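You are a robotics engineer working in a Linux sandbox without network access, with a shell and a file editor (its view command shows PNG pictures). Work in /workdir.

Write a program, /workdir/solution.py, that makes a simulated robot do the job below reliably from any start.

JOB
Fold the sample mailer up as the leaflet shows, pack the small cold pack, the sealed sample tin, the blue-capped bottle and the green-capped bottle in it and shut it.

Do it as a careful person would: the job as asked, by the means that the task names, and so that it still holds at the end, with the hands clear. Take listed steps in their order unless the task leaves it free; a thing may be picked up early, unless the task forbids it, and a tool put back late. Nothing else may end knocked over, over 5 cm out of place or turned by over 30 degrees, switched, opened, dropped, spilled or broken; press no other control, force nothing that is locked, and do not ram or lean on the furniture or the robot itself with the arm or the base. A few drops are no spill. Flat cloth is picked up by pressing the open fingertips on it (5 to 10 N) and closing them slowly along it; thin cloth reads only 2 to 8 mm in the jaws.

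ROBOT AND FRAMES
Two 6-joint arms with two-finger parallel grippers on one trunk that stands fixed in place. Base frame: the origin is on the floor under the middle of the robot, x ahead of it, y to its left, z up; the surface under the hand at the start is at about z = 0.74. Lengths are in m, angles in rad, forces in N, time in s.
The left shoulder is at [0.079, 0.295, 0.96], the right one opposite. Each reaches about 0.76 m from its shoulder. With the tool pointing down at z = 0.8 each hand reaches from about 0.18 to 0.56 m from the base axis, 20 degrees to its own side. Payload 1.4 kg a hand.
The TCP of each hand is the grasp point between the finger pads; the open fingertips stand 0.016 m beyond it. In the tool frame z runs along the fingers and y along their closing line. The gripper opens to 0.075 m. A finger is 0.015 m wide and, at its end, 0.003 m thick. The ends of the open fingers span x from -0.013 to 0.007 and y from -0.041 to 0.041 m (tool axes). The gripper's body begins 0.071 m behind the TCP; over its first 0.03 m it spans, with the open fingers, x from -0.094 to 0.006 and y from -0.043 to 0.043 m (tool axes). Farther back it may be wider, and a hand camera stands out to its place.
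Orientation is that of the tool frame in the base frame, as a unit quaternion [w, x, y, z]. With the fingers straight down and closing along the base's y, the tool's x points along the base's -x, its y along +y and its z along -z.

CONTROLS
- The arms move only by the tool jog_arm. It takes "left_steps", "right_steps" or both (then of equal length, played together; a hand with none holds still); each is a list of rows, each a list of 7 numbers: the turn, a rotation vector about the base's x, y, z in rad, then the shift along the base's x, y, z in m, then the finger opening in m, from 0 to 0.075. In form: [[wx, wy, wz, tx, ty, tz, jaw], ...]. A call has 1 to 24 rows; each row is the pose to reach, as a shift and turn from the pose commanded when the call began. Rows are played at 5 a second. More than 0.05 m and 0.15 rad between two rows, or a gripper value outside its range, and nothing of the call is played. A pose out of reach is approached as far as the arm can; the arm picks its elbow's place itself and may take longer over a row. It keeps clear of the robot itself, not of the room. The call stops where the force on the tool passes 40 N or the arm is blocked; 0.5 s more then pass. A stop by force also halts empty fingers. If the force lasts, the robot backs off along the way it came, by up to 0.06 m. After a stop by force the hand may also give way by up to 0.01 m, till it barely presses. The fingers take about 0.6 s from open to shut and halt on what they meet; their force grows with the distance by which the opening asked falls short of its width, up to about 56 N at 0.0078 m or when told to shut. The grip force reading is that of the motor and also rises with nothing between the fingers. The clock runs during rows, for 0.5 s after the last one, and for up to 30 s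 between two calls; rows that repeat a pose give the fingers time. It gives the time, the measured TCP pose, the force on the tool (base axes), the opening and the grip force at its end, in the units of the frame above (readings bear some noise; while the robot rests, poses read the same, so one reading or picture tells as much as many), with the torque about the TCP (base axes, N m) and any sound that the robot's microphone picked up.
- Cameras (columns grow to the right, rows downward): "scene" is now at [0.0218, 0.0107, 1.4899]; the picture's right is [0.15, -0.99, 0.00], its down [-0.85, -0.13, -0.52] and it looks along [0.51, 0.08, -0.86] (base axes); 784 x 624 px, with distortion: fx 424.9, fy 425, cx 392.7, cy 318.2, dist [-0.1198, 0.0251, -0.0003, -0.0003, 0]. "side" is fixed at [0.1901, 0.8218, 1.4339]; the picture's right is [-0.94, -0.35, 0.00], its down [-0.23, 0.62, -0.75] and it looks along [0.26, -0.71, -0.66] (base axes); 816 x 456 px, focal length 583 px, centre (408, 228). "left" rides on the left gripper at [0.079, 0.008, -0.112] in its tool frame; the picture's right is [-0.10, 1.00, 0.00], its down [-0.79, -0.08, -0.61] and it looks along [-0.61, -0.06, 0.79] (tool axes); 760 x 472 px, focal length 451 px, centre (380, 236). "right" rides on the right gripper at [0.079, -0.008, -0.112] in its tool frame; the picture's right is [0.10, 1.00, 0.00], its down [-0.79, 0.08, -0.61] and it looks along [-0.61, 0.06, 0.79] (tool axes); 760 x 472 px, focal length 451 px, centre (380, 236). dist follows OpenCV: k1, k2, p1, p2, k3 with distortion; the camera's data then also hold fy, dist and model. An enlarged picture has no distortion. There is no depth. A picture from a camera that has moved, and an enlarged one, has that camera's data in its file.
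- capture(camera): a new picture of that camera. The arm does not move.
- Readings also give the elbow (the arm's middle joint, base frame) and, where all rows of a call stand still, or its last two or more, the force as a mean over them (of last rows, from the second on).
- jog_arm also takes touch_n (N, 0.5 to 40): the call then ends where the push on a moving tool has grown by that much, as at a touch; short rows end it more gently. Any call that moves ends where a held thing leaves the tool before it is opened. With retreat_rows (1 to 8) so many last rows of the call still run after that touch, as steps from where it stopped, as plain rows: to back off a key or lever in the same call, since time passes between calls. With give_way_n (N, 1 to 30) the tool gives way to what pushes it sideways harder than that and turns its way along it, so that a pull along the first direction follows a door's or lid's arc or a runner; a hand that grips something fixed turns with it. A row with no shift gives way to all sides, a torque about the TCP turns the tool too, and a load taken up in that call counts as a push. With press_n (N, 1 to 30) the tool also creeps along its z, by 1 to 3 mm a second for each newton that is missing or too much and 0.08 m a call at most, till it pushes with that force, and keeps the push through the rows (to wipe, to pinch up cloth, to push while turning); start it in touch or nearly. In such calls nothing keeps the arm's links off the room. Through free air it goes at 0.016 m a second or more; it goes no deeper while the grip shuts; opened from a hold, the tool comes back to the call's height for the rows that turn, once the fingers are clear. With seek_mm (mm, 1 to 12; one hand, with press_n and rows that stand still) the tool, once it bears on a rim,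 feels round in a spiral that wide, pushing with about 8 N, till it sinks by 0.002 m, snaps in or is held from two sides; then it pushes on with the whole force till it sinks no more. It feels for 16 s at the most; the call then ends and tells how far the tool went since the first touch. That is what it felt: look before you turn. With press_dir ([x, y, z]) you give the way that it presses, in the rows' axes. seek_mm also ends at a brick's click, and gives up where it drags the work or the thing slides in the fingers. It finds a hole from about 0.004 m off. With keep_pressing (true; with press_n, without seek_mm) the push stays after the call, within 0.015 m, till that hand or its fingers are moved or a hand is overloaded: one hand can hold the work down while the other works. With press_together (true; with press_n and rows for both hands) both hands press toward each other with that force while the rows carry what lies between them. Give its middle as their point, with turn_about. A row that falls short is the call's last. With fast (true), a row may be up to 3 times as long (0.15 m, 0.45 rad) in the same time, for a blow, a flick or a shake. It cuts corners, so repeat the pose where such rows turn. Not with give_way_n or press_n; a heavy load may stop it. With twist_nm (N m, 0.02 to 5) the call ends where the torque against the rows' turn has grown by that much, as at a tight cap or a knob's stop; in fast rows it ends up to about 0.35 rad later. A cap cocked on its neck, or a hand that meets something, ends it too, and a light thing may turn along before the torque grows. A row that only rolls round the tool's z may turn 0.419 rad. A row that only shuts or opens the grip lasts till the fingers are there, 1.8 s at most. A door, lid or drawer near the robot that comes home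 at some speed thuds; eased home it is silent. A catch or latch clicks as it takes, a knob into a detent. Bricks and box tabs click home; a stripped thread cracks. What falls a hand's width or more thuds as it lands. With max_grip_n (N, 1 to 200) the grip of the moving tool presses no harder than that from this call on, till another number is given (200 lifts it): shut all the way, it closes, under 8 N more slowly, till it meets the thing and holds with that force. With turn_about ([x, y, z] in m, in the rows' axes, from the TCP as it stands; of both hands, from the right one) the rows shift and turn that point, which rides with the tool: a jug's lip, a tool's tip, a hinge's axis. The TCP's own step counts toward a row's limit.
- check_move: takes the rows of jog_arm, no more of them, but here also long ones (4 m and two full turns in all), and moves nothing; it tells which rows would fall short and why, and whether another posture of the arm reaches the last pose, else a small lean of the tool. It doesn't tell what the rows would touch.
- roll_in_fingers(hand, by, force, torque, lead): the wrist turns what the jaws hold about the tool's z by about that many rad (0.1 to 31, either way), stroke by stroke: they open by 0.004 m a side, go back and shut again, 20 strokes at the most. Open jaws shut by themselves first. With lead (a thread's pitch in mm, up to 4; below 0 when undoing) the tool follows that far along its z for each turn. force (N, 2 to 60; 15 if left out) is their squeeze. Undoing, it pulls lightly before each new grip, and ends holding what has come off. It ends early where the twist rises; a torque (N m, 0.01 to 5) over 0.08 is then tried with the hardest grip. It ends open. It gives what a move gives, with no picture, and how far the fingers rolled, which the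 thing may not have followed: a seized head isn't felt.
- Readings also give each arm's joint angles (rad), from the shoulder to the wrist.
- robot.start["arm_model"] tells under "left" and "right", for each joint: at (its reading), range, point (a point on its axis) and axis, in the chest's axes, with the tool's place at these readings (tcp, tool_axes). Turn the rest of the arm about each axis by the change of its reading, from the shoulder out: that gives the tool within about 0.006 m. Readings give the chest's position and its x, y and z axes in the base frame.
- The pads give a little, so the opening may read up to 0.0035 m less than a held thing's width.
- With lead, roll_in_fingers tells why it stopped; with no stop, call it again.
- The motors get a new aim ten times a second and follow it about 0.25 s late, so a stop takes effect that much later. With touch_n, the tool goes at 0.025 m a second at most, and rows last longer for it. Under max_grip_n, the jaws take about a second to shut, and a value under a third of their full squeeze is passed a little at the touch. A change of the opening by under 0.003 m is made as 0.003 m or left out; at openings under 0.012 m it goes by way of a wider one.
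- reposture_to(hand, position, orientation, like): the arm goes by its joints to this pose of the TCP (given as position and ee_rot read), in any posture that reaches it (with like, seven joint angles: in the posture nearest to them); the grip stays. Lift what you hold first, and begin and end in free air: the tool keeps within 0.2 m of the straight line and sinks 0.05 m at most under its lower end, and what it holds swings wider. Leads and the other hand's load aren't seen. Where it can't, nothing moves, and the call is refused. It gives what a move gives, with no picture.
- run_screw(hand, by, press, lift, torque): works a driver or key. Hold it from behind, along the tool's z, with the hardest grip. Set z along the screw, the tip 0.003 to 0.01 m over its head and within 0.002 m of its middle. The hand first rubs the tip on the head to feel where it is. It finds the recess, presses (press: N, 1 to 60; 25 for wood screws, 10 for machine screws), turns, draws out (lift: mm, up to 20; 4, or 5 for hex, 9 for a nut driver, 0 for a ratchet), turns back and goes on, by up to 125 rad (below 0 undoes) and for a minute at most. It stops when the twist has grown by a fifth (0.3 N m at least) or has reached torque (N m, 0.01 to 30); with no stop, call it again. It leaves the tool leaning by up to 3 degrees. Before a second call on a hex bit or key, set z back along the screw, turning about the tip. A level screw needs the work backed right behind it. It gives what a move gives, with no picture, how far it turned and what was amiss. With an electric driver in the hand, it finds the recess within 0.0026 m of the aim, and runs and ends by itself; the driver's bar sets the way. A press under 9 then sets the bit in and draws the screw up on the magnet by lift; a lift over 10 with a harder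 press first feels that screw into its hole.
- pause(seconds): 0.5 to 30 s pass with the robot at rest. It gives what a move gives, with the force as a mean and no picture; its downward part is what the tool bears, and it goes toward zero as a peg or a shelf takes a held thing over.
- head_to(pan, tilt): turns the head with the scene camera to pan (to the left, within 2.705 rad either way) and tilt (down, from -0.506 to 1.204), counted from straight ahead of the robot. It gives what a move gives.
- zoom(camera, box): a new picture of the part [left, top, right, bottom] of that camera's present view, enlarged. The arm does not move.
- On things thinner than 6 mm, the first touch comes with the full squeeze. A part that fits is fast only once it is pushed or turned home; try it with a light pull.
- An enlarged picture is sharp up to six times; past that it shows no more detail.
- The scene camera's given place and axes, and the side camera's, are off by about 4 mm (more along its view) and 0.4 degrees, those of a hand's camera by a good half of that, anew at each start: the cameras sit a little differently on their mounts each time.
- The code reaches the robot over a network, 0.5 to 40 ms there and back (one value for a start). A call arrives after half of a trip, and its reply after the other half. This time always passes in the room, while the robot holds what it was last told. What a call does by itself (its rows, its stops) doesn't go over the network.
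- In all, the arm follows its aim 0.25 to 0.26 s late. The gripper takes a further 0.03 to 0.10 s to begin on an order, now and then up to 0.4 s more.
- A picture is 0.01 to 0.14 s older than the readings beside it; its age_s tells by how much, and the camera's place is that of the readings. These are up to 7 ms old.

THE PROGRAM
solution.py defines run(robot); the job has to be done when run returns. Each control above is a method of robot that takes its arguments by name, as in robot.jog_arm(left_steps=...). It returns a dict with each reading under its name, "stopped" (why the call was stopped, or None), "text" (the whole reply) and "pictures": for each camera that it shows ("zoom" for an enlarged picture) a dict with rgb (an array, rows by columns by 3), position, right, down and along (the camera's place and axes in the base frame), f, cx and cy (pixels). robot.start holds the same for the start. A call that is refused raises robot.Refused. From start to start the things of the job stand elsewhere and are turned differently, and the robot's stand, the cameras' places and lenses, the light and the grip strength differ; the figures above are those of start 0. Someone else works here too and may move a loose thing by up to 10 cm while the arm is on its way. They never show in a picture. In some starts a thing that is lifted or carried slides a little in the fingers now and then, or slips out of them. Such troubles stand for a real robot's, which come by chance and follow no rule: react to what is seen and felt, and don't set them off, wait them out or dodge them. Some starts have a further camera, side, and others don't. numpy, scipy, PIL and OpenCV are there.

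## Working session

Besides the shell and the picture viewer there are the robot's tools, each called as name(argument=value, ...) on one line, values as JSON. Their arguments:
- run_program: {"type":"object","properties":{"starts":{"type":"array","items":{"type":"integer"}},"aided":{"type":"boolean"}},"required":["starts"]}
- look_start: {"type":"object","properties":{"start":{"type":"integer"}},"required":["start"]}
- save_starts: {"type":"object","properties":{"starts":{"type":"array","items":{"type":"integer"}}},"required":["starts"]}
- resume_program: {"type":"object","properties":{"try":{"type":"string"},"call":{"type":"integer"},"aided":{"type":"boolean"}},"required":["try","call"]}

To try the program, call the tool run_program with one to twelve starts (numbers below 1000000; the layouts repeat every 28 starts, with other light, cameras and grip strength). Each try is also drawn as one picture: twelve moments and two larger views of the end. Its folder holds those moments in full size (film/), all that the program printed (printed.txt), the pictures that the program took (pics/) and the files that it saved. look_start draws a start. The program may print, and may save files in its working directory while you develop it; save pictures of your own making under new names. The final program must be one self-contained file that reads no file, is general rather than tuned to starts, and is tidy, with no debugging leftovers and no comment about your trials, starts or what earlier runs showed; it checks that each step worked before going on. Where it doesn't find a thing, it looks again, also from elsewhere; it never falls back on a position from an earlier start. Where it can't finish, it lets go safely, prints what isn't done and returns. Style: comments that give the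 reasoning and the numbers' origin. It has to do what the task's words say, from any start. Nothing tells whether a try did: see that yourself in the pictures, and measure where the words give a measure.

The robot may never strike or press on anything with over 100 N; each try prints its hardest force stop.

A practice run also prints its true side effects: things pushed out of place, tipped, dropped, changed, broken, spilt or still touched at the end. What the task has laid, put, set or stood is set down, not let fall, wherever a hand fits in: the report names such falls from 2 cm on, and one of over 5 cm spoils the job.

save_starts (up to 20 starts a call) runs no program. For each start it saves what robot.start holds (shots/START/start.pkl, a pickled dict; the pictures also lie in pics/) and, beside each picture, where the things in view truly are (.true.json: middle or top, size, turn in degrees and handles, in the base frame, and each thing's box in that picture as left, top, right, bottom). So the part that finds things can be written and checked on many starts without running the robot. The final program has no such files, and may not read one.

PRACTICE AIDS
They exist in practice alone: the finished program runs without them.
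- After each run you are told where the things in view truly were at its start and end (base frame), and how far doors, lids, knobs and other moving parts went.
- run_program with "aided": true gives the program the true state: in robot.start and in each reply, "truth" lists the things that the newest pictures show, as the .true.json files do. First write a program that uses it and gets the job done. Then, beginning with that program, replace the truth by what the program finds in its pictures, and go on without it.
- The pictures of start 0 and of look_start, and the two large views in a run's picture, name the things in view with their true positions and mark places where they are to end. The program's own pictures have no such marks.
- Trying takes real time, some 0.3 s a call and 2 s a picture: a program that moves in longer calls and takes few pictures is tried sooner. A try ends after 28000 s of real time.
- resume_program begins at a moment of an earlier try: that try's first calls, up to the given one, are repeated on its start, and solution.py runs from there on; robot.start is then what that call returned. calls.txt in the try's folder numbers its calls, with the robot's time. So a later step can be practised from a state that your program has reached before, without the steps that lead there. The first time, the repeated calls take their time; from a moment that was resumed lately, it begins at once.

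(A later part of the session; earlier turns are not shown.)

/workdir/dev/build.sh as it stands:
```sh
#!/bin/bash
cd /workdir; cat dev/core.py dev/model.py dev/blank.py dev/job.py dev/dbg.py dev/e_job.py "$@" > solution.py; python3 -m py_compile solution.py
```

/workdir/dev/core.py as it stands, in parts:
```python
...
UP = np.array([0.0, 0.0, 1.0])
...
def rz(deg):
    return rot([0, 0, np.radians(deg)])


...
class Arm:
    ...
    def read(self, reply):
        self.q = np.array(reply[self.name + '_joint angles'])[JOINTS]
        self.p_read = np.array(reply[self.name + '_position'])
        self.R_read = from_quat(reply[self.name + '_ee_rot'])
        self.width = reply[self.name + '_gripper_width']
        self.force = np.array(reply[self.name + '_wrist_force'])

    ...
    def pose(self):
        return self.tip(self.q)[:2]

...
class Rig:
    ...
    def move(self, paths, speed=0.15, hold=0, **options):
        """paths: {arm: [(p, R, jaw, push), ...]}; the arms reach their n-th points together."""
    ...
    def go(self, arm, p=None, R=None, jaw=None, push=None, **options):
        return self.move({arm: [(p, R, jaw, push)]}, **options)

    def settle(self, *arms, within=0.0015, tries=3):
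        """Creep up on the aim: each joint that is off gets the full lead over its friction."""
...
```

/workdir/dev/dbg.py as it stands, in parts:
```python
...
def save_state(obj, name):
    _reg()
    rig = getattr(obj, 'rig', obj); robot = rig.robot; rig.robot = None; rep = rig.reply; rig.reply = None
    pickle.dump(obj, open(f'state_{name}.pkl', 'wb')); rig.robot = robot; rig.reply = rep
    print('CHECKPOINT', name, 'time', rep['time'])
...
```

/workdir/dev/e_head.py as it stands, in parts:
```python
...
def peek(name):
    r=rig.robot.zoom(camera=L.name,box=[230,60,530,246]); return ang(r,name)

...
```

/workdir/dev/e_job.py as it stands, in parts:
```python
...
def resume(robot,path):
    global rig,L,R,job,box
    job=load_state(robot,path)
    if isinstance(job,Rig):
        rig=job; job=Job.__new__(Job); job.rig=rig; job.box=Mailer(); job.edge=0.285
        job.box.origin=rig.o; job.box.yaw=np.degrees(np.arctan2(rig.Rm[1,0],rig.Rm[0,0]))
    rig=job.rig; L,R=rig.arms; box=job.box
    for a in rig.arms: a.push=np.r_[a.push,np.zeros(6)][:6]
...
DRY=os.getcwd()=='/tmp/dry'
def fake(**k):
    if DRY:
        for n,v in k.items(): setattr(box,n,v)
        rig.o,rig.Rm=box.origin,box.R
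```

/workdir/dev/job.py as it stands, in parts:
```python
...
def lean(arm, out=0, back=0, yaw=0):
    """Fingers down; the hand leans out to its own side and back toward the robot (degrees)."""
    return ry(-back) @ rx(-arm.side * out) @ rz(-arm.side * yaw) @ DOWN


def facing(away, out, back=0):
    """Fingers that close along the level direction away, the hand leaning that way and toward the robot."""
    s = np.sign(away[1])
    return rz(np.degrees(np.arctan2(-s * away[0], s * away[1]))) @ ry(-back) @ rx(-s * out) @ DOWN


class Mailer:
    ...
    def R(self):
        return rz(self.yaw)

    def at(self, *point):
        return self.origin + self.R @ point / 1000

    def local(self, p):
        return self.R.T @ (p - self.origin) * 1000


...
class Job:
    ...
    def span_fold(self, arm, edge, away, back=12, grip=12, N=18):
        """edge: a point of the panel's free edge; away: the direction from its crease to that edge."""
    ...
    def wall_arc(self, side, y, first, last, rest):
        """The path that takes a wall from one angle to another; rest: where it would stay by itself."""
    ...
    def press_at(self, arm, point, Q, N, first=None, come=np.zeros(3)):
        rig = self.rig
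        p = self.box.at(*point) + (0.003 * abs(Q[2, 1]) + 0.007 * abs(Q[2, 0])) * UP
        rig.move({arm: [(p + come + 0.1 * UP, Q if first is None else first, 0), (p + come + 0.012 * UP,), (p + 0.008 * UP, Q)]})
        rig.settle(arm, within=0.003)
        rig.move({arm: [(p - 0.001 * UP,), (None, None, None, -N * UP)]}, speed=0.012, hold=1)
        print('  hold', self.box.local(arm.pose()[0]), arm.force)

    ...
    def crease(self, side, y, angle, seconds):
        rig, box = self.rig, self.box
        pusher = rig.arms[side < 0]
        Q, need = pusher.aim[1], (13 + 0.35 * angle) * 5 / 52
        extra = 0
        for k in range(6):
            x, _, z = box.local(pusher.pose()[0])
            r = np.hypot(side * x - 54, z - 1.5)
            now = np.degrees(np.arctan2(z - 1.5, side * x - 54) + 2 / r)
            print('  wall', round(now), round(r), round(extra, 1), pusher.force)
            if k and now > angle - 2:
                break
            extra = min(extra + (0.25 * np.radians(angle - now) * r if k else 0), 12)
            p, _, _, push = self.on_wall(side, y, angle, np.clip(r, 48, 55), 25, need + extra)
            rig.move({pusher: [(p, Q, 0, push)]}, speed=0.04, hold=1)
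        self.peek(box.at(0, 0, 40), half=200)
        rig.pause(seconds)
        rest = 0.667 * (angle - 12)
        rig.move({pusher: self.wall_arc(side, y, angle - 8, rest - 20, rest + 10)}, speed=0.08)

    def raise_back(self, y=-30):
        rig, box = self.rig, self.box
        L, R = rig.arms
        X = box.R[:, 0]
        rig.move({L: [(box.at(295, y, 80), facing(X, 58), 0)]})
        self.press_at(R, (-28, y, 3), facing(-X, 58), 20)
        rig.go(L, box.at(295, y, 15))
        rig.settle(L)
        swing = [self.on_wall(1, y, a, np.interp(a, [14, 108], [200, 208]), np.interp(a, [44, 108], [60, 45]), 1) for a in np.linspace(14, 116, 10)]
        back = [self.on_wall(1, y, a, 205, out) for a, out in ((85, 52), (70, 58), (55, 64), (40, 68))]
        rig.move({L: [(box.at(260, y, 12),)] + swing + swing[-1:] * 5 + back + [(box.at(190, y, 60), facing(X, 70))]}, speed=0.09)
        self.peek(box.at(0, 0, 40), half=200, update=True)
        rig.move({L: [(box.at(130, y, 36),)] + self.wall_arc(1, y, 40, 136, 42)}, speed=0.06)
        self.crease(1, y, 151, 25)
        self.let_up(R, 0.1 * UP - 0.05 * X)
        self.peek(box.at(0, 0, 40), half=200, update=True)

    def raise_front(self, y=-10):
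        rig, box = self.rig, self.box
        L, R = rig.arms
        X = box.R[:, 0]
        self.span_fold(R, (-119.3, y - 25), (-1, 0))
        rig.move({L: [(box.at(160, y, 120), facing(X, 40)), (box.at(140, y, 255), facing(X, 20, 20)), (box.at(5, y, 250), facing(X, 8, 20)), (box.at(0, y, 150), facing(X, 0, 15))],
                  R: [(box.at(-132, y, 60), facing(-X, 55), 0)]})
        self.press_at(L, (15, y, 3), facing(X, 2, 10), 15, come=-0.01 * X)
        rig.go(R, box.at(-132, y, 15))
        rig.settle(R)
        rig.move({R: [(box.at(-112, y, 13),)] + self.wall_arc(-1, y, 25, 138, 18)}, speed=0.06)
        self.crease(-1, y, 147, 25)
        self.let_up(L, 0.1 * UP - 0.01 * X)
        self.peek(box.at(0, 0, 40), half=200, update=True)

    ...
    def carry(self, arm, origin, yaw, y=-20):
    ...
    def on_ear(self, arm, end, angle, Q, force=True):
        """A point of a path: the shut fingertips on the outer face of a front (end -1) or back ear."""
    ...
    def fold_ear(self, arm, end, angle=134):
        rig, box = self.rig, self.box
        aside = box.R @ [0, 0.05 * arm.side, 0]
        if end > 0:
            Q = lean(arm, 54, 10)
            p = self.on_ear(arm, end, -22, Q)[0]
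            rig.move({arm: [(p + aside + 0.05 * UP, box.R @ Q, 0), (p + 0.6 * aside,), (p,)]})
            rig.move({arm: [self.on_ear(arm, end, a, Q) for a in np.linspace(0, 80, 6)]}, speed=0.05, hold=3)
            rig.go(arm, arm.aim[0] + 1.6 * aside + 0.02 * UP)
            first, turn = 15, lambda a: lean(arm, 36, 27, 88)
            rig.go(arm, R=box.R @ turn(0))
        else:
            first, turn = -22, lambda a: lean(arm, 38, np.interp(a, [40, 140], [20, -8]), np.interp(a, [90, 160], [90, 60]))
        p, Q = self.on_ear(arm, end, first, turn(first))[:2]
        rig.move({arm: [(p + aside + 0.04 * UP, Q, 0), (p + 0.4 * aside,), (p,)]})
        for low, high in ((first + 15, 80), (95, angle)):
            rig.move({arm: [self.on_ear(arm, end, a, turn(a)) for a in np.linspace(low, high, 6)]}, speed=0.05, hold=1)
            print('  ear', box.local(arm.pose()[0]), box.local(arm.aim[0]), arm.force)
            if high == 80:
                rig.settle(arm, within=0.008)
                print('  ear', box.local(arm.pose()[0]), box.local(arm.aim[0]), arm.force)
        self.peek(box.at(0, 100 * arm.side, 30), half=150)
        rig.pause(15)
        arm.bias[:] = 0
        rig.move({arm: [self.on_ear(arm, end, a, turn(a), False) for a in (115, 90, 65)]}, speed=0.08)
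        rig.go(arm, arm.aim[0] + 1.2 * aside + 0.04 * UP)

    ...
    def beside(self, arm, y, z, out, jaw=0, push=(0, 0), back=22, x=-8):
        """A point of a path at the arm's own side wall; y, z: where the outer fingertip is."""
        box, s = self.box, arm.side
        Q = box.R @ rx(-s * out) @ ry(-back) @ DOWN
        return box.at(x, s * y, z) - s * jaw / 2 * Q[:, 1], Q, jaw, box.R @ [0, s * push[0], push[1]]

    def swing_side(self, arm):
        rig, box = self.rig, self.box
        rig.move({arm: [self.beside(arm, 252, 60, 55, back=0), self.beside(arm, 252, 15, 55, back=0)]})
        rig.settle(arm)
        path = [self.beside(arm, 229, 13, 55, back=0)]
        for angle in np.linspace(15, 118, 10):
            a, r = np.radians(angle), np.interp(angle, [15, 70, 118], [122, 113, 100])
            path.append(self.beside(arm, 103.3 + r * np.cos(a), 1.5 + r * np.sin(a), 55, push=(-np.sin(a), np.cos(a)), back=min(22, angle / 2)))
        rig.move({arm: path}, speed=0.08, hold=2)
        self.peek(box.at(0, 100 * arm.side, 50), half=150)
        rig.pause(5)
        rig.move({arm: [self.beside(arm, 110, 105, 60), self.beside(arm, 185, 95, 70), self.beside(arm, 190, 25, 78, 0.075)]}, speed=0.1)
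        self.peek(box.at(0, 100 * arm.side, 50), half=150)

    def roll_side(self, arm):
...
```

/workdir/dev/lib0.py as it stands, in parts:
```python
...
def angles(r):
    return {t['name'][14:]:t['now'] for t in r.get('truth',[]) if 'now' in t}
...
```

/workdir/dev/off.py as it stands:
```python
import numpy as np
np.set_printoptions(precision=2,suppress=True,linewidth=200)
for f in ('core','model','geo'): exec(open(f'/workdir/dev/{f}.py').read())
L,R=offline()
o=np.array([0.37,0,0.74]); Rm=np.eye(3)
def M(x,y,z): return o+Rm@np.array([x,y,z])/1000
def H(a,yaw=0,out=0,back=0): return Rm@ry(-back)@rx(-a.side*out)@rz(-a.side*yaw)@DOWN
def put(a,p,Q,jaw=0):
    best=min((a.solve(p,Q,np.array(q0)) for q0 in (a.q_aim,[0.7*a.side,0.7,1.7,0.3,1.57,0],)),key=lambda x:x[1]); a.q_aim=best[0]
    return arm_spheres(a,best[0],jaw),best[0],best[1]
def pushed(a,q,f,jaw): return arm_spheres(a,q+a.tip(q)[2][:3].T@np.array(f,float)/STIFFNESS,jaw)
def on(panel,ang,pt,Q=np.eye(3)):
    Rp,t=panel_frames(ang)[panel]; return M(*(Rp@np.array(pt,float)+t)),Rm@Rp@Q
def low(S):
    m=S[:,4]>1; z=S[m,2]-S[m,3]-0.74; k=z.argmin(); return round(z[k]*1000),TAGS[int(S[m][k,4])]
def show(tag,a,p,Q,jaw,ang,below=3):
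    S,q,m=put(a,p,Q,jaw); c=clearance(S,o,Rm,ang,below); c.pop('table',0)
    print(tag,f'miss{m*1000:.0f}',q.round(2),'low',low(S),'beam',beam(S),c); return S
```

View /tmp/m.png

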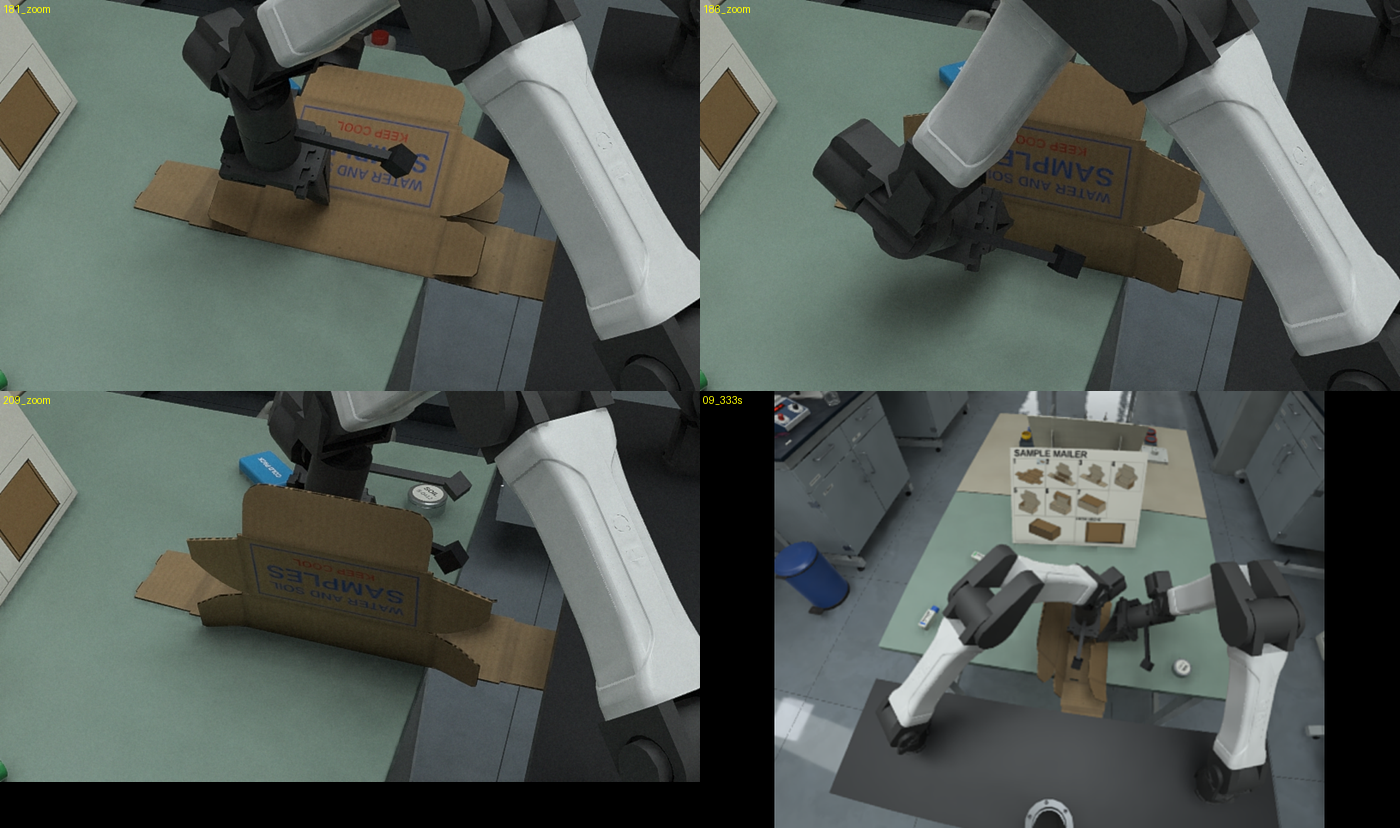

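```bash
cd /workdir
python3 - <<'E'
s=open('dev/job.py').read()
s=s.replace("        self.span_fold(R, (-119.3, y - 25), (-1, 0))\n","")
s=s.replace("""        rig.go(R, box.at(-132, y, 15))
        rig.settle(R)
        rig.move({R: [(box.at(-112, y, 13),)] + self.wall_arc(-1, y, 25, 138, 18)}, speed=0.06)""","""        self.peek(box.at(0, 0, 40), half=200)
        self.slip_under(R, box.at(-118, y, 0), -X)
        rig.move({R: self.wall_arc(-1, y, 25, 138, 18)}, speed=0.06)""")
s=s.replace("""    def raise_back(self""","""    def slip_under(self, arm, edge, away):
        rig = self.rig
        rig.move({arm: [(edge + 0.01 * away + 0.05 * UP, facing(away, 55), 0), (edge + 0.01 * away + 0.014 * UP,)]})
        rig.settle(arm, within=0.003)
        rig.go(arm, edge + 0.008 * away + 0.0075 * UP, speed=0.015)
        rig.settle(arm)
        rig.go(arm, edge - 0.008 * away + 0.009 * UP, speed=0.02)
        print('  under', self.box.local(arm.pose()[0]), arm.force)

    def raise_back(self""")
s=s.replace("""        rig.move({arm: [self.beside(arm, 252, 60, 55, back=0), self.beside(arm, 252, 15, 55, back=0)]})
        rig.settle(arm)
        path = [self.beside(arm, 229, 13, 55, back=0)]
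""","""        self.slip_under(arm, box.at(-8, 236 * arm.side, 0), arm.side * box.R[:, 1])
        path = []
""")
s=s.replace("self.crease(1, y, 151, 25)","self.crease(1, y, 156, 25)").replace("self.crease(-1, y, 147, 25)","self.crease(-1, y, 153, 25)")
s=s.replace("extra + (0.25 * np.radians(angle - now) * r if k else 0), 12)","extra + (0.35 * np.radians(angle - now) * r if k else 0), 12)")
s=s.replace("p = self.on_ear(arm, end, -22, Q)[0]","p = self.on_ear(arm, end, box.angles[arm.name + ' back ear'] - 22, Q)[0]")
s=s.replace("for a in np.linspace(0, 80, 6)]}, speed=0.05, hold=3)","for a in np.linspace(box.angles[arm.name + ' back ear'], 80, 8)]}, speed=0.05, hold=3)")
s=s.replace("first, turn = -22, lambda","first, turn = box.angles[arm.name + ' front ear'] - 22, lambda")
open('dev/job.py','w').write(s)
E
cat > dev/x.py <<'E'
@guard
def run(robot):
    resume(robot,'/workdir/runs/034_start0/state_spans.pkl')
    job.raise_back()
    job.raise_front()
    save_state(job,'walls')
    if not DRY and box.angles['front wall']<75: return
    rig.move({R:[(box.at(-140,-10,80),),([0.33,-0.33,0.9],lean(R,0,20))]})
    job.carry(L,np.array([0.43,0,0.74]),0); fake()
    job.peek(box.at(0,0,40),half=200,update=True)
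    if DRY: box.angles.update({n:-30 for n in box.angles if 'ear' in n})
    rig.go(L,box.at(-20,200,120),lean(L,35,10,30))
    save_state(job,'square')
    for a,b in ((L,R),):
        job.press_at(b,(0,35*b.side,3),lean(b,35,0,90),20,come=np.array([0,0.03*b.side,0]))
        job.fold_ear(a,1); job.fold_ear(a,-1)
    rig.go(L,box.at(0,230,90),lean(L,20,10))
    job.peek(box.at(0,100,40),half=150,update=True)
    job.span_fold(L,(-8,238),(0,1),back=19)
    job.peek(box.at(0,100,40),half=150,update=True)
    job.swing_side(L)
    save_state(job,'swung')
    job.roll_side(L)
    save_state(job,'rolled')
E
dev/build.sh dev/x.py; ANG=80 python3 dev/dry.py | grep  "miss [lr]\|Error\|dry\|DRY" | tail -20
```

```text
  DRY call 38: gap (9, 'wrist', 'body') beam 92 miss 0.000 [806, 635]
  DRY call 39: gap (11, 'wrist', 'body') beam 92 miss 0.000 [636, 594]
  DRY call 40: gap (7, 'wrist', 'body') beam 92 miss 0.000 [636, 598]
dry time 272 calls 103
```

resume_program(try="runs/034_start0", call=125, aided=true)

```text
start 0: the program ran to its end; ended at 321 s after 38 calls; force stops 0; side effects: ml box flap is still touched; picture: runs/048_start0/film.png
truly, at the start (base frame, m): sample mailer middle [0.434, 0.024, 0.741], turned -102.0 degrees; small cold pack middle [0.553, -0.292, 0.749], turned -42.0 degrees; sample mailer inside top [0.438, 0.023, 0.743], turned -102.0 degrees; sealed sample tin middle [0.346, -0.294, 0.751], turned 144.0 degrees; blue-capped bottle middle [0.389, 0.423, 0.753], turned -12.0 degrees; green-capped bottle middle [0.626, 0.329, 0.753], turned -111.0 degrees; sample mailer right front ear middle [0.324, -0.079, 0.741], turned to -0.0 degrees (shut 90.0, open 0.0); sample mailer left front ear middle [0.377, 0.163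, 0.741], turned to -0.0 degrees (shut 90.0, open 0.0); sample mailer right outer wall middle [0.405, -0.109, 0.741], turned to -0.0 degrees (shut 90.0, open 0.0); sample mailer right wall top middle [0.397, -0.144, 0.741], turned to 0.0 degrees (shut 90.0, open 0.0); sample mailer right inner wall middle [0.39, -0.179, 0.741], turned to 0.0 degrees (shut 90.0, open 0.0); sample mailer front wall middle [0.35, 0.042, 0.741], turned to 0.0 degrees (shut 90.0, open 0.0); sample mailer left wall top middle [0.47, 0.192, 0.741], turned to 0.0 degrees (shut 90.0, open 0.0); sample mailer left outer wall middle [0.463, 0.157, 0.741], turned to -0.0 degrees (shut 90.0, open 0.0); sample mailer left inner wall middle [0.478, 0.226, 0.741], turned to 0.0 degrees (shut 90.0, open 0.0); sample mailer right back ear middle [0.49, -0.115, 0.741], turned to 0.0 degrees (shut 90.0, open 0.0)
truly, at the end (base frame, m): sample mailer middle [0.375, -0.039, 0.742], turned 2.0 degrees; small cold pack middle [0.553, -0.292, 0.749], turned -42.0 degrees; sample mailer inside top [0.375, -0.035, 0.743], turned 2.0 degrees; sealed sample tin middle [0.346, -0.294, 0.751], turned 144.0 degrees; blue-capped bottle middle [0.389, 0.423, 0.753], turned -12.0 degrees; green-capped bottle middle [0.626, 0.329, 0.753], turned -111.0 degrees; sample mailer front wall middle [0.378, -0.124, 0.749], turned to 14.3 degrees (shut 90.0, open 0.0); sample mailer lid middle [0.371, 0.042, 0.856], turned to -0.6 degrees (shut 90.0, open 0.0); sample mailer tuck flap middle [0.372, 0.033, 0.925], turned to 62.9 degrees (shut 90.0, open 0.0); sample mailer back wall middle [0.372, 0.022, 0.773], turned to 76.6 degrees (shut 90.0, open 0.0); sample mailer right front ear middle [0.502, -0.118, 0.749], turned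 to 0.0 degrees (shut 90.0, open 0.0); sample mailer right lid wing middle [0.487, 0.047, 0.856], turned to 1.2 degrees (shut 90.0, open 0.0); sample mailer left front ear middle [0.255, -0.129, 0.749], turned to -0.0 degrees (shut 90.0, open 0.0); sample mailer left lid wing middle [0.255, 0.037, 0.856], turned to 0.3 degrees (shut 90.0, open 0.0); sample mailer right back ear middle [0.493, 0.037, 0.769], turned to -26.2 degrees (shut 90.0, open 0.0); sample mailer left back ear middle [0.252, 0.03, 0.769], turned to -33.2 degrees (shut 90.0, open 0.0)
truly, parts that move: sample mailer right front ear turns from 90 (shut) to 0 (open) degrees: -0 at the start, -0 to -0 on the way, 0 at the end; sample mailer left front ear turns from 90 (shut) to 0 (open) degrees: -0 at the start, -0 to -0 on the way, -0 at the end; sample mailer right outer wall turns from 90 (shut) to 0 (open) degrees: -0 at the start, -0 to 0.1 on the way, 0.1 at the end; sample mailer right wall top turns from 90 (shut) to 0 (open) degrees: 0 at the start, 0 to 0.1 on the way, 0.1 at the end; sample mailer right inner wall turns from 90 (shut) to 0 (open) degrees: 0 at the start, -0.1 to 0 on the way, -0.1 at the end; sample mailer front wall turns from 90 (shut) to 0 (open) degrees: 0 at the start, 0 to 18.1 on the way, 14.3 at the end; sample mailer left wall top turns from 90 (shut) to 0 (open) degrees: 0 at the start, 0 to 0 on the way, 0 at the end; sample mailer left outer wall turns from 90 (shut) to 0 (open) degrees: -0 at the start, -1 to -0 on the way, -0.8 at the end
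  hold [-29.3309 -32.1189   0.5877] [-1.1 -1.  22.6]
   truth  [0.37, -0.043, 0.741] y91.0 t0 BW=46 FW=13 lid=1 RLW=1 TF=27
  wall 140 58 0 [-4.7  6.3  4.2]
  wall 146 58 0 [-3.8  6.2 10.2]
  wall 150 58 3.4 [-1.2  6.4 11. ]
  wall 151 58 5.6 [-1.7  6.  13.4]
  wall 153 58 7.2 [ 0.1  5.6 12.6]
  wall 155 58 8.2 [ 0.8  5.8 14.3]
   truth  [0.37, -0.043, 0.741] y91.0 t0 BW=152 FW=13 LBE=-48 lid=-8 RBE=-48 RLW=1 TF=18
   truth  [0.37, -0.044, 0.741] y91.0 t0 BW=94 FW=14 LBE=-33 RBE=-33 RLW=1 TF=20
  hold [ 17.6391 -11.3563   3.1708] [ 0.9 -2.6 18.3]
   truth  [0.375, -0.039, 0.741] y92.0 t0 BW=77 FW=14 LBE=-33 LOW=-1 RBE=-26 RLW=1
  under [-110.1832   -7.5489    7.5042] [ 2.1 -0.8 -1.2]
  wall 152 45 0 [-1.7 -1.3  2.3]
  wall 176 38 0 [-1.7 -0.3  1.9]
   truth  [0.375, -0.039, 0.741] y92.0 t0 BW=77 FW=14 LBE=-33 LOW=-1 RBE=-26 RLW=1
   truth  [0.375, -0.039, 0.742] y92.0 t0 BW=77 FW=14 LBE=-33 RBE=-26 RLW=1 TF=63
CHECKPOINT walls time 320.6
```

```bash
cd /workdir
tail -14 runs/047_start0/calls.txt | head -3; grep -n 518.9 runs/047_start0/calls.txt
cat > dev/x.py <<'E'
@guard
def run(robot):
    resume(robot,'/workdir/runs/047_start0/state_swung.pkl')
    rig.move({L:[job.beside(L,250,60,60,0.03)]})
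    job.peek(box.at(0,100,40),half=150,update=True)
    job.swing_side(L)
    save_state(job,'swung')
    job.roll_side(L)
    save_state(job,'rolled')
E
dev/build.sh dev/x.py; ANG=80 python3 dev/dry.py | grep  "miss [lr]\|Error\|dry\|DRY" | tail -20
```

```text
242 522.0 s jog_arm
243 522.0 s zoom
244 524.2 s jog_arm
241:241 518.9 s jog_arm
dry time 36 calls 19
```

resume_program(try="runs/047_start0", call=241, aided=true)

```text
start 0: the program ran to its end; ended at 552 s after 25 calls; force stops 0; side effects: ml box is still touched; ml box flap is still touched; picture: runs/049_start0/film.png
truly, at the start (base frame, m): sample mailer middle [0.434, 0.024, 0.741], turned -102.0 degrees; small cold pack middle [0.553, -0.292, 0.749], turned -42.0 degrees; sample mailer inside top [0.438, 0.023, 0.743], turned -102.0 degrees; sealed sample tin middle [0.346, -0.294, 0.751], turned 144.0 degrees; blue-capped bottle middle [0.389, 0.423, 0.753], turned -12.0 degrees; green-capped bottle middle [0.626, 0.329, 0.753], turned -111.0 degrees; sample mailer right front ear middle [0.324, -0.079, 0.741], turned to -0.0 degrees (shut 90.0, open 0.0); sample mailer left front ear middle [0.377, 0.163, 0.741], turned to -0.0 degrees (shut 90.0, open 0.0); sample mailer right outer wall middle [0.405, -0.109, 0.741], turned to -0.0 degrees (shut 90.0, open 0.0); sample mailer right wall top middle [0.397, -0.144, 0.741], turned to 0.0 degrees (shut 90.0, open 0.0); sample mailer right inner wall middle [0.39, -0.179, 0.741], turned to 0.0 degrees (shut 90.0, open 0.0); sample mailer front wall middle [0.35, 0.042, 0.741], turned to 0.0 degrees (shut 90.0, open 0.0); sample mailer left wall top middle [0.47, 0.192, 0.741], turned to 0.0 degrees (shut 90.0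, open 0.0); sample mailer left outer wall middle [0.463, 0.157, 0.741], turned to -0.0 degrees (shut 90.0, open 0.0); sample mailer left inner wall middle [0.478, 0.226, 0.741], turned to 0.0 degrees (shut 90.0, open 0.0); sample mailer right back ear middle [0.49, -0.115, 0.741], turned to 0.0 degrees (shut 90.0, open 0.0)
truly, at the end (base frame, m): sample mailer middle [0.425, 0.0, 0.741], turned -88.0 degrees; small cold pack middle [0.553, -0.292, 0.749], turned -42.0 degrees; sample mailer inside top [0.429, 0.0, 0.743], turned -88.0 degrees; sealed sample tin middle [0.346, -0.294, 0.751], turned 144.0 degrees; blue-capped bottle middle [0.389, 0.423, 0.753], turned -12.0 degrees; green-capped bottle middle [0.626, 0.329, 0.753], turned -111.0 degrees; sample mailer left inner wall middle [0.42, 0.118, 0.816], turned to 64.7 degrees (shut 90.0, open 0.0); sample mailer front wall middle [0.368, -0.002, 0.774], turned to 85.3 degrees (shut 90.0, open 0.0); sample mailer back wall middle [0.486, 0.003, 0.773], turned to 77.5 degrees (shut 90.0, open 0.0); sample mailer left front ear middle [0.388, 0.101, 0.774], turned to 85.3 degrees (shut 90.0, open 0.0); sample mailer left wall top middle [0.419, 0.144, 0.796], turned to 31.1 degrees (shut 90.0, open 0.0); sample mailer right outer wall middle [0.43, -0.136, 0.742], turned to 0.1 degrees (shut 90.0, open 0.0); sample mailer right front ear middle [0.369, -0.126, 0.772], turned to -10.2 degrees (shut 90.0, open 0.0); sample mailer right back ear middle [0.497, -0.12, 0.77], turned to -15.4 degrees (shut 90.0, open 0.0); sample mailer left outer wall middle [0.42, 0.124, 0.767], turned to 51.6 degrees (shut 90.0, open 0.0); sample mailer left back ear middle [0.458, 0.103, 0.777], turned to 87.2 degrees (shut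 90.0, open 0.0)
truly, parts that move: sample mailer right front ear turns from 90 (shut) to 0 (open) degrees: -0 at the start, -10.3 to -0 on the way, -10.2 at the end; sample mailer left front ear turns from 90 (shut) to 0 (open) degrees: -0 at the start, -10.3 to 143 on the way, 85.3 at the end; sample mailer right outer wall turns from 90 (shut) to 0 (open) degrees: -0 at the start, -0 to 0.3 on the way, 0.1 at the end; sample mailer right wall top turns from 90 (shut) to 0 (open) degrees: 0 at the start, 0 to 0 on the way, -0 at the end; sample mailer right inner wall turns from 90 (shut) to 0 (open) degrees: 0 at the start, -0.1 to 0 on the way, -0.1 at the end; sample mailer front wall turns from 90 (shut) to 0 (open) degrees: 0 at the start, 0 to 92.5 on the way, 85.3 at the end; sample mailer left wall top turns from 90 (shut) to 0 (open) degrees: 0 at the start, -1.7 to 61.9 on the way, 31.1 at the end; sample mailer left outer wall turns from 90 (shut) to 0 (open) degrees: -0 at the start, -0.1 to 90.8 on the way, 51.6 at the end
   truth  [0.425, 0.0, 0.741] y2.0 t0 BW=77 FW=86 LIW=15 LWT=-1 lid=-2 RBE=-15 RFE=-10
  under [ -8.5239 228.2346   8.7521] [ 1.2  2.1 -1.6]
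   truth  [0.425, 0.0, 0.741] y2.0 t0 BW=77 FW=86 LBE=90 LFE=90 LIW=40 LOW=90 LWT=28 RFE=-10
   truth  [0.425, 0.0, 0.741] y2.0 t0 BW=77 FW=86 LBE=87 LFE=85 LIW=21 LOW=50 LWT=13 RBE=-15 RFE=-10
CHECKPOINT swung time 539.3
  roll [-10.1495  94.6299  73.3721] [-8.     95.4119 73.6646] 0.0751 [ 0.6  1.3 -2.8]
   truth  [0.425, 0.0, 0.741] y2.0 t0 BW=77 FW=86 LBE=89 LFE=89 LIW=21 LOW=90 LWT=13 RFE=-10
  roll [-8.5275 84.9444 55.8291] [-8.     88.1595 51.1923] 0.0464 [0.  3.6 1.4]
   truth  [0.425, 0.0, 0.741] y2.0 t0 BW=77 FW=85 LBE=93 LFE=97 LIW=52 LOW=91 LWT=42 RBE=-15 RFE=-10
  roll [-7.7978 85.9122 48.8489] [-8.     88.9199 44.3048] 0.0381 [-1.9  3.9  3.5]
   truth  [0.425, 0.0, 0.741] y2.0 t0 BW=77 FW=85 LBE=95 LFE=97 LIW=59 LOW=91 LWT=59 RBE=-15 RFE=-10
  roll [-7.5364 87.2104 41.9854] [-8.     90.7507 38.8652] 0.0327 [-1.3  2.2  4. ]
   truth  [0.425, 0.0, 0.741] y2.0 t0 BW=77 FW=85 LBE=96 LFE=93 LIW=75 LOW=90 LWT=62 RBE=-15 RFE=-10
  roll [-7.2654 94.7874 39.6817] [-8. 99. 32.] 0.0157 [-2.7  4.5  7.8]
   truth  [0.425, 0.0, 0.741] y2.0 t0 BW=77 FW=85 LBE=92 LFE=90 LIW=108 LOW=90 LWT=58 RBE=-15 RFE=-10
  squeezed 0.0081
   truth  [0.425, 0.0, 0.741] y2.0 t0 BW=78 FW=85 LBE=90 LFE=90 LIW=122 LOW=90 LWT=58 RBE=-15 RFE=-10
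   truth  [0.425, 0.0, 0.741] y2.0 t0 BW=78 FW=85 LBE=87 LFE=85 LIW=65 LOW=52 LWT=31 RBE=-15 RFE=-10
CHECKPOINT rolled time 552.4
```

```bash
cd /workdir
awk '/^def run/,0' runs/033_start0/solution.py | tail -25; cat runs/033_start0/printed.txt | cut -c1-170 | head -30; awk '/^def run/,0' runs/034_start0/solution.py | tail -15
```

```text
def run(robot):
    resume(robot,'/workdir/runs/007_start0/state_cal.pkl')
    o=np.array([0.38,-0.05,0.74])
    for k in range(5):
        job.drag(o,90); print('  planned',job.planned); fake(origin=job.planned[0],yaw=job.planned[1])
        job.peek(cam='scene',half=200,update=True)
        if abs(box.yaw-90)<6 and np.linalg.norm(box.origin-o)<0.02: break
        if np.linalg.norm(box.origin-job.planned[0])>0.08: return
    rig.move({a:[([0.36,a.side*0.27,0.86],DOWN)] for a in rig.arms})
    save_state(job,'turned')
    job.span_fold(R,-119.3,-40,50); job.peek(box.at(-100,0,0),update=True); rig.go(R,[0.36,-0.27,0.86],DOWN)
    save_state(job,'span')
drag (0.45, [[87, 122, 2], [0, -135, 2]], array([0.    , 0.0145]), np.float64(0.20558918712664198))
  dragged [(array([5.3, 0.1, 5.6]), array([-5.8257, -0.5199,  0.8835])), (array([-0.7, -0.1,  8.2]), array([-7.7422, -4.9164,  2.9831]))]
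  planned (array([ 0.3331, -0.0146,  0.74  ]), np.float64(33.9))
   truth  [0.358, 0.002, 0.742] y16.0 t0 
drag (0.45, [[175, 115, 2], [87, -122, 2]], array([0.    , 0.0042]), np.float64(0.19680450766484248))
  dragged [(array([5.1, 0.7, 6.5]), array([-10.7515,   1.1505,   0.6895])), (array([-2.8, -3.1,  3.8]), array([ 6.3215, 18.4408,  3.3009]))]
  planned (array([ 0.3283, -0.0346,  0.74  ]), 49.300000000000004)
   truth  [0.331, -0.026, 0.742] y49.0 t0 
drag (1, [[250, 55, 2], [87, -55, 2]], array([0.    , 0.0054]), np.float64(0.14100000000000004))
  dragged [(array([5. , 1.5, 6.8]), array([-8.1933, -3.8131,  0.4197])), (array([-2.9,  0.1,  7.5]), array([5.354 , 2.1981, 1.6028]))]
  planned (array([ 0.38, -0.05,  0.74]), 90.0)
   truth  [0.361, -0.043, 0.742] y81.0 t0 
drag (1, [[250, -55, 2], [0, -135, 2]], array([0.    , 0.0207]), np.float64(0.234))
  dragged [(array([4.3, 0.2, 6.7]), array([-14.0647,  -0.3096,   1.1679])), (array([-5.8, -3.7,  5.5]), array([-1.3103,  6.6655,  3.5002]))]
  planned (array([ 0.38, -0.05,  0.74]), 90.0)
   truth  [0.376, -0.05, 0.741] y91.0 t0 
CHECKPOINT turned time 125.5
span 0.0686 [-51.3621 -38.1103   0.5426]
  top 0.0348 [-53.594  -40.2643   2.0973]
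   truth  [0.376, -0.05, 0.742] y91.0 t0 FW=10
   truth  [0.373, -0.048, 0.742] y90.0 t0 FW=10
CHECKPOINT span time 147.4
    save_state(job,'spans')
    y=-30
    job.hold_base(L,32,y,40)
    rest=box.angles['front wall']
    Q=rz(box.yaw-90)@lean(R,55)
    rig.move({R:[(box.at(-132,y,60),Q,0),(box.at(-132,y,7),)]}); rig.settle(R); print(tip(R))
    path=[(box.at(-112,y,8),)]
    for th in range(25,151,10):
        r=np.interp(th,[25,90],[56,52])
        path.append(job.on_wall(R,-54,y,th,r,np.interp(th,[60,140],[55,25]),force=min(crease(th),5*max(th-rest,0))/r))
    rig.move({R:path},speed=0.06,hold=1); print(tip(R),tip(L)); job.peek(box.at(-50,0,0))
    for th in (155,):
        rig.move({R:[job.on_wall(R,-54,y,th,52,25,force=crease(th)/52)]},speed=0.04,hold=1); print(tip(R)); rig.settle(R); print(tip(R),R.force,box.local(R.aim[0])); job.peek(box.at(-50,0,0))
        rig.move({R:[job.on_wall(R,-54,y,t,54,25,force=f) for t,f in ((140,4),(120,2),(100,0.5),(80,0),(65,0))]},speed=0.08); job.peek(box.at(-50,0,0))
    save_state(job,'fw')
```

```bash
cd /workdir; cat > /tmp/t.py <<'E'
exec(open('/workdir/dev/off.py').read()); exec(open('/workdir/dev/job.py').read())
Rm=rz(90); X=Rm[:,0]
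o=np.array([0.375,0,0.74])
for y,b in ((-10,10),(0,25),(10,35)):
  print('y',y,'back',b)
  for x,z,bw in ((-45,120,96),(-45,50,96),(-45,15,96),(-15,10,94),(14,3,86),(14,3,82)):
    ang={'back wall':bw,'flap':20,'front wall':14,'left back ear':-33,'right back ear':-33}
    S=show(f'  L {x} {z} {bw}',L,M(x,y,z),facing(X,0,b),0,ang,20)
  T,q,_=put(R,M(-9,-32,27),facing(-X,52)); print(gap(S,T))
E
python3 /tmp/t.py | sed "s/'base': (-\?.*, 'tip'), //; s/low ([0-9]*, '[a-z]*')//"
```

```text
y -10 back 10
  L -45 120 96 miss0 [0.8  0.87 0.99 1.17 1.7  0.79]  beam 132 {'flap': (10, 'body')}
  L -45 50 96 miss0 [0.8  0.92 1.17 0.93 1.7  0.79]  beam 106 {}
  L -45 15 96 miss0 [0.8  0.97 1.21 0.83 1.7  0.79]  beam 104 {'front wall': (13, 'tip')}
  L -15 10 94 miss0 [0.75 0.9  1.38 0.73 1.69 0.74]  beam 104 {'lid': (16, 'body'), 'flap': (8, 'wrist'), 'right wing': (19, 'body')}
  L 14 3 86 miss0 [0.7  0.84 1.52 0.65 1.68 0.7 ]  beam 104 {'back wall': (17, 'body'), 'lid': (2, 'body'), 'flap': (1, 'wrist'), 'right wing': (7, 'body')}
  L 14 3 82 miss0 [0.7  0.84 1.52 0.65 1.68 0.7 ]  beam 104 {'back wall': (20, 'body'), 'lid': (8, 'body'), 'flap': (11, 'wrist'), 'right wing': (13, 'body')}
(15, 'finger', 'tip')
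y 0 back 25
  L -45 120 96 miss0 [0.89 0.64 1.41 0.81 1.91 0.84]  beam 83 {'flap': (10, 'body')}
  L -45 50 96 miss0 [0.89 0.73 1.54 0.59 1.91 0.84]  beam 67 {}
  L -45 15 96 miss0 [0.89 0.8  1.58 0.48 1.91 0.84]  beam 67 {'flap': (16, 'wrist')}
  L -15 10 94 miss0 [0.85 0.73 1.72 0.39 1.89 0.8 ]  beam 67 {'lid': (15, 'body'), 'flap': (1, 'wrist')}
  L 14 3 86 miss0 [0.8  0.69 1.85 0.29 1.88 0.75]  beam 67 {'back wall': (12, 'body'), 'lid': (1, 'body'), 'flap': (-8, 'wrist')}
  L 14 3 82 miss0 [0.8  0.69 1.85 0.29 1.88 0.75]  beam 67 {'back wall': (15, 'body'), 'lid': (7, 'body'), 'flap': (0, 'wrist')}
(21, 'finger', 'tip')
y 10 back 35
  L -45 120 96 miss0 [0.97 0.53 1.62 0.61 2.06 0.87]  beam 51 {'flap': (10, 'body')}
  L -45 50 96 miss0 [0.97 0.65 1.74 0.38 2.06 0.87]  beam 43 {}
  L -45 15 96 miss0 [0.97 0.73 1.77 0.27 2.06 0.87]  beam 44 {'flap': (6, 'wrist')}
  L -15 10 94 miss0 [0.93 0.67 1.91 0.17 2.05 0.83]  beam 45 {'lid': (15, 'body'), 'flap': (-8, 'wrist')}
  L 14 3 86 miss0 [0.88 0.62 2.04 0.06 2.03 0.78]  beam 48 {'back wall': (6, 'body'), 'lid': (1, 'body'), 'flap': (-16, 'wrist')}
  L 14 3 82 miss0 [0.88 0.62 2.04 0.06 2.03 0.78]  beam 48 {'back wall': (10, 'body'), 'lid': (6, 'body'), 'flap': (-9, 'wrist')}
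(32, 'body', 'body')
```

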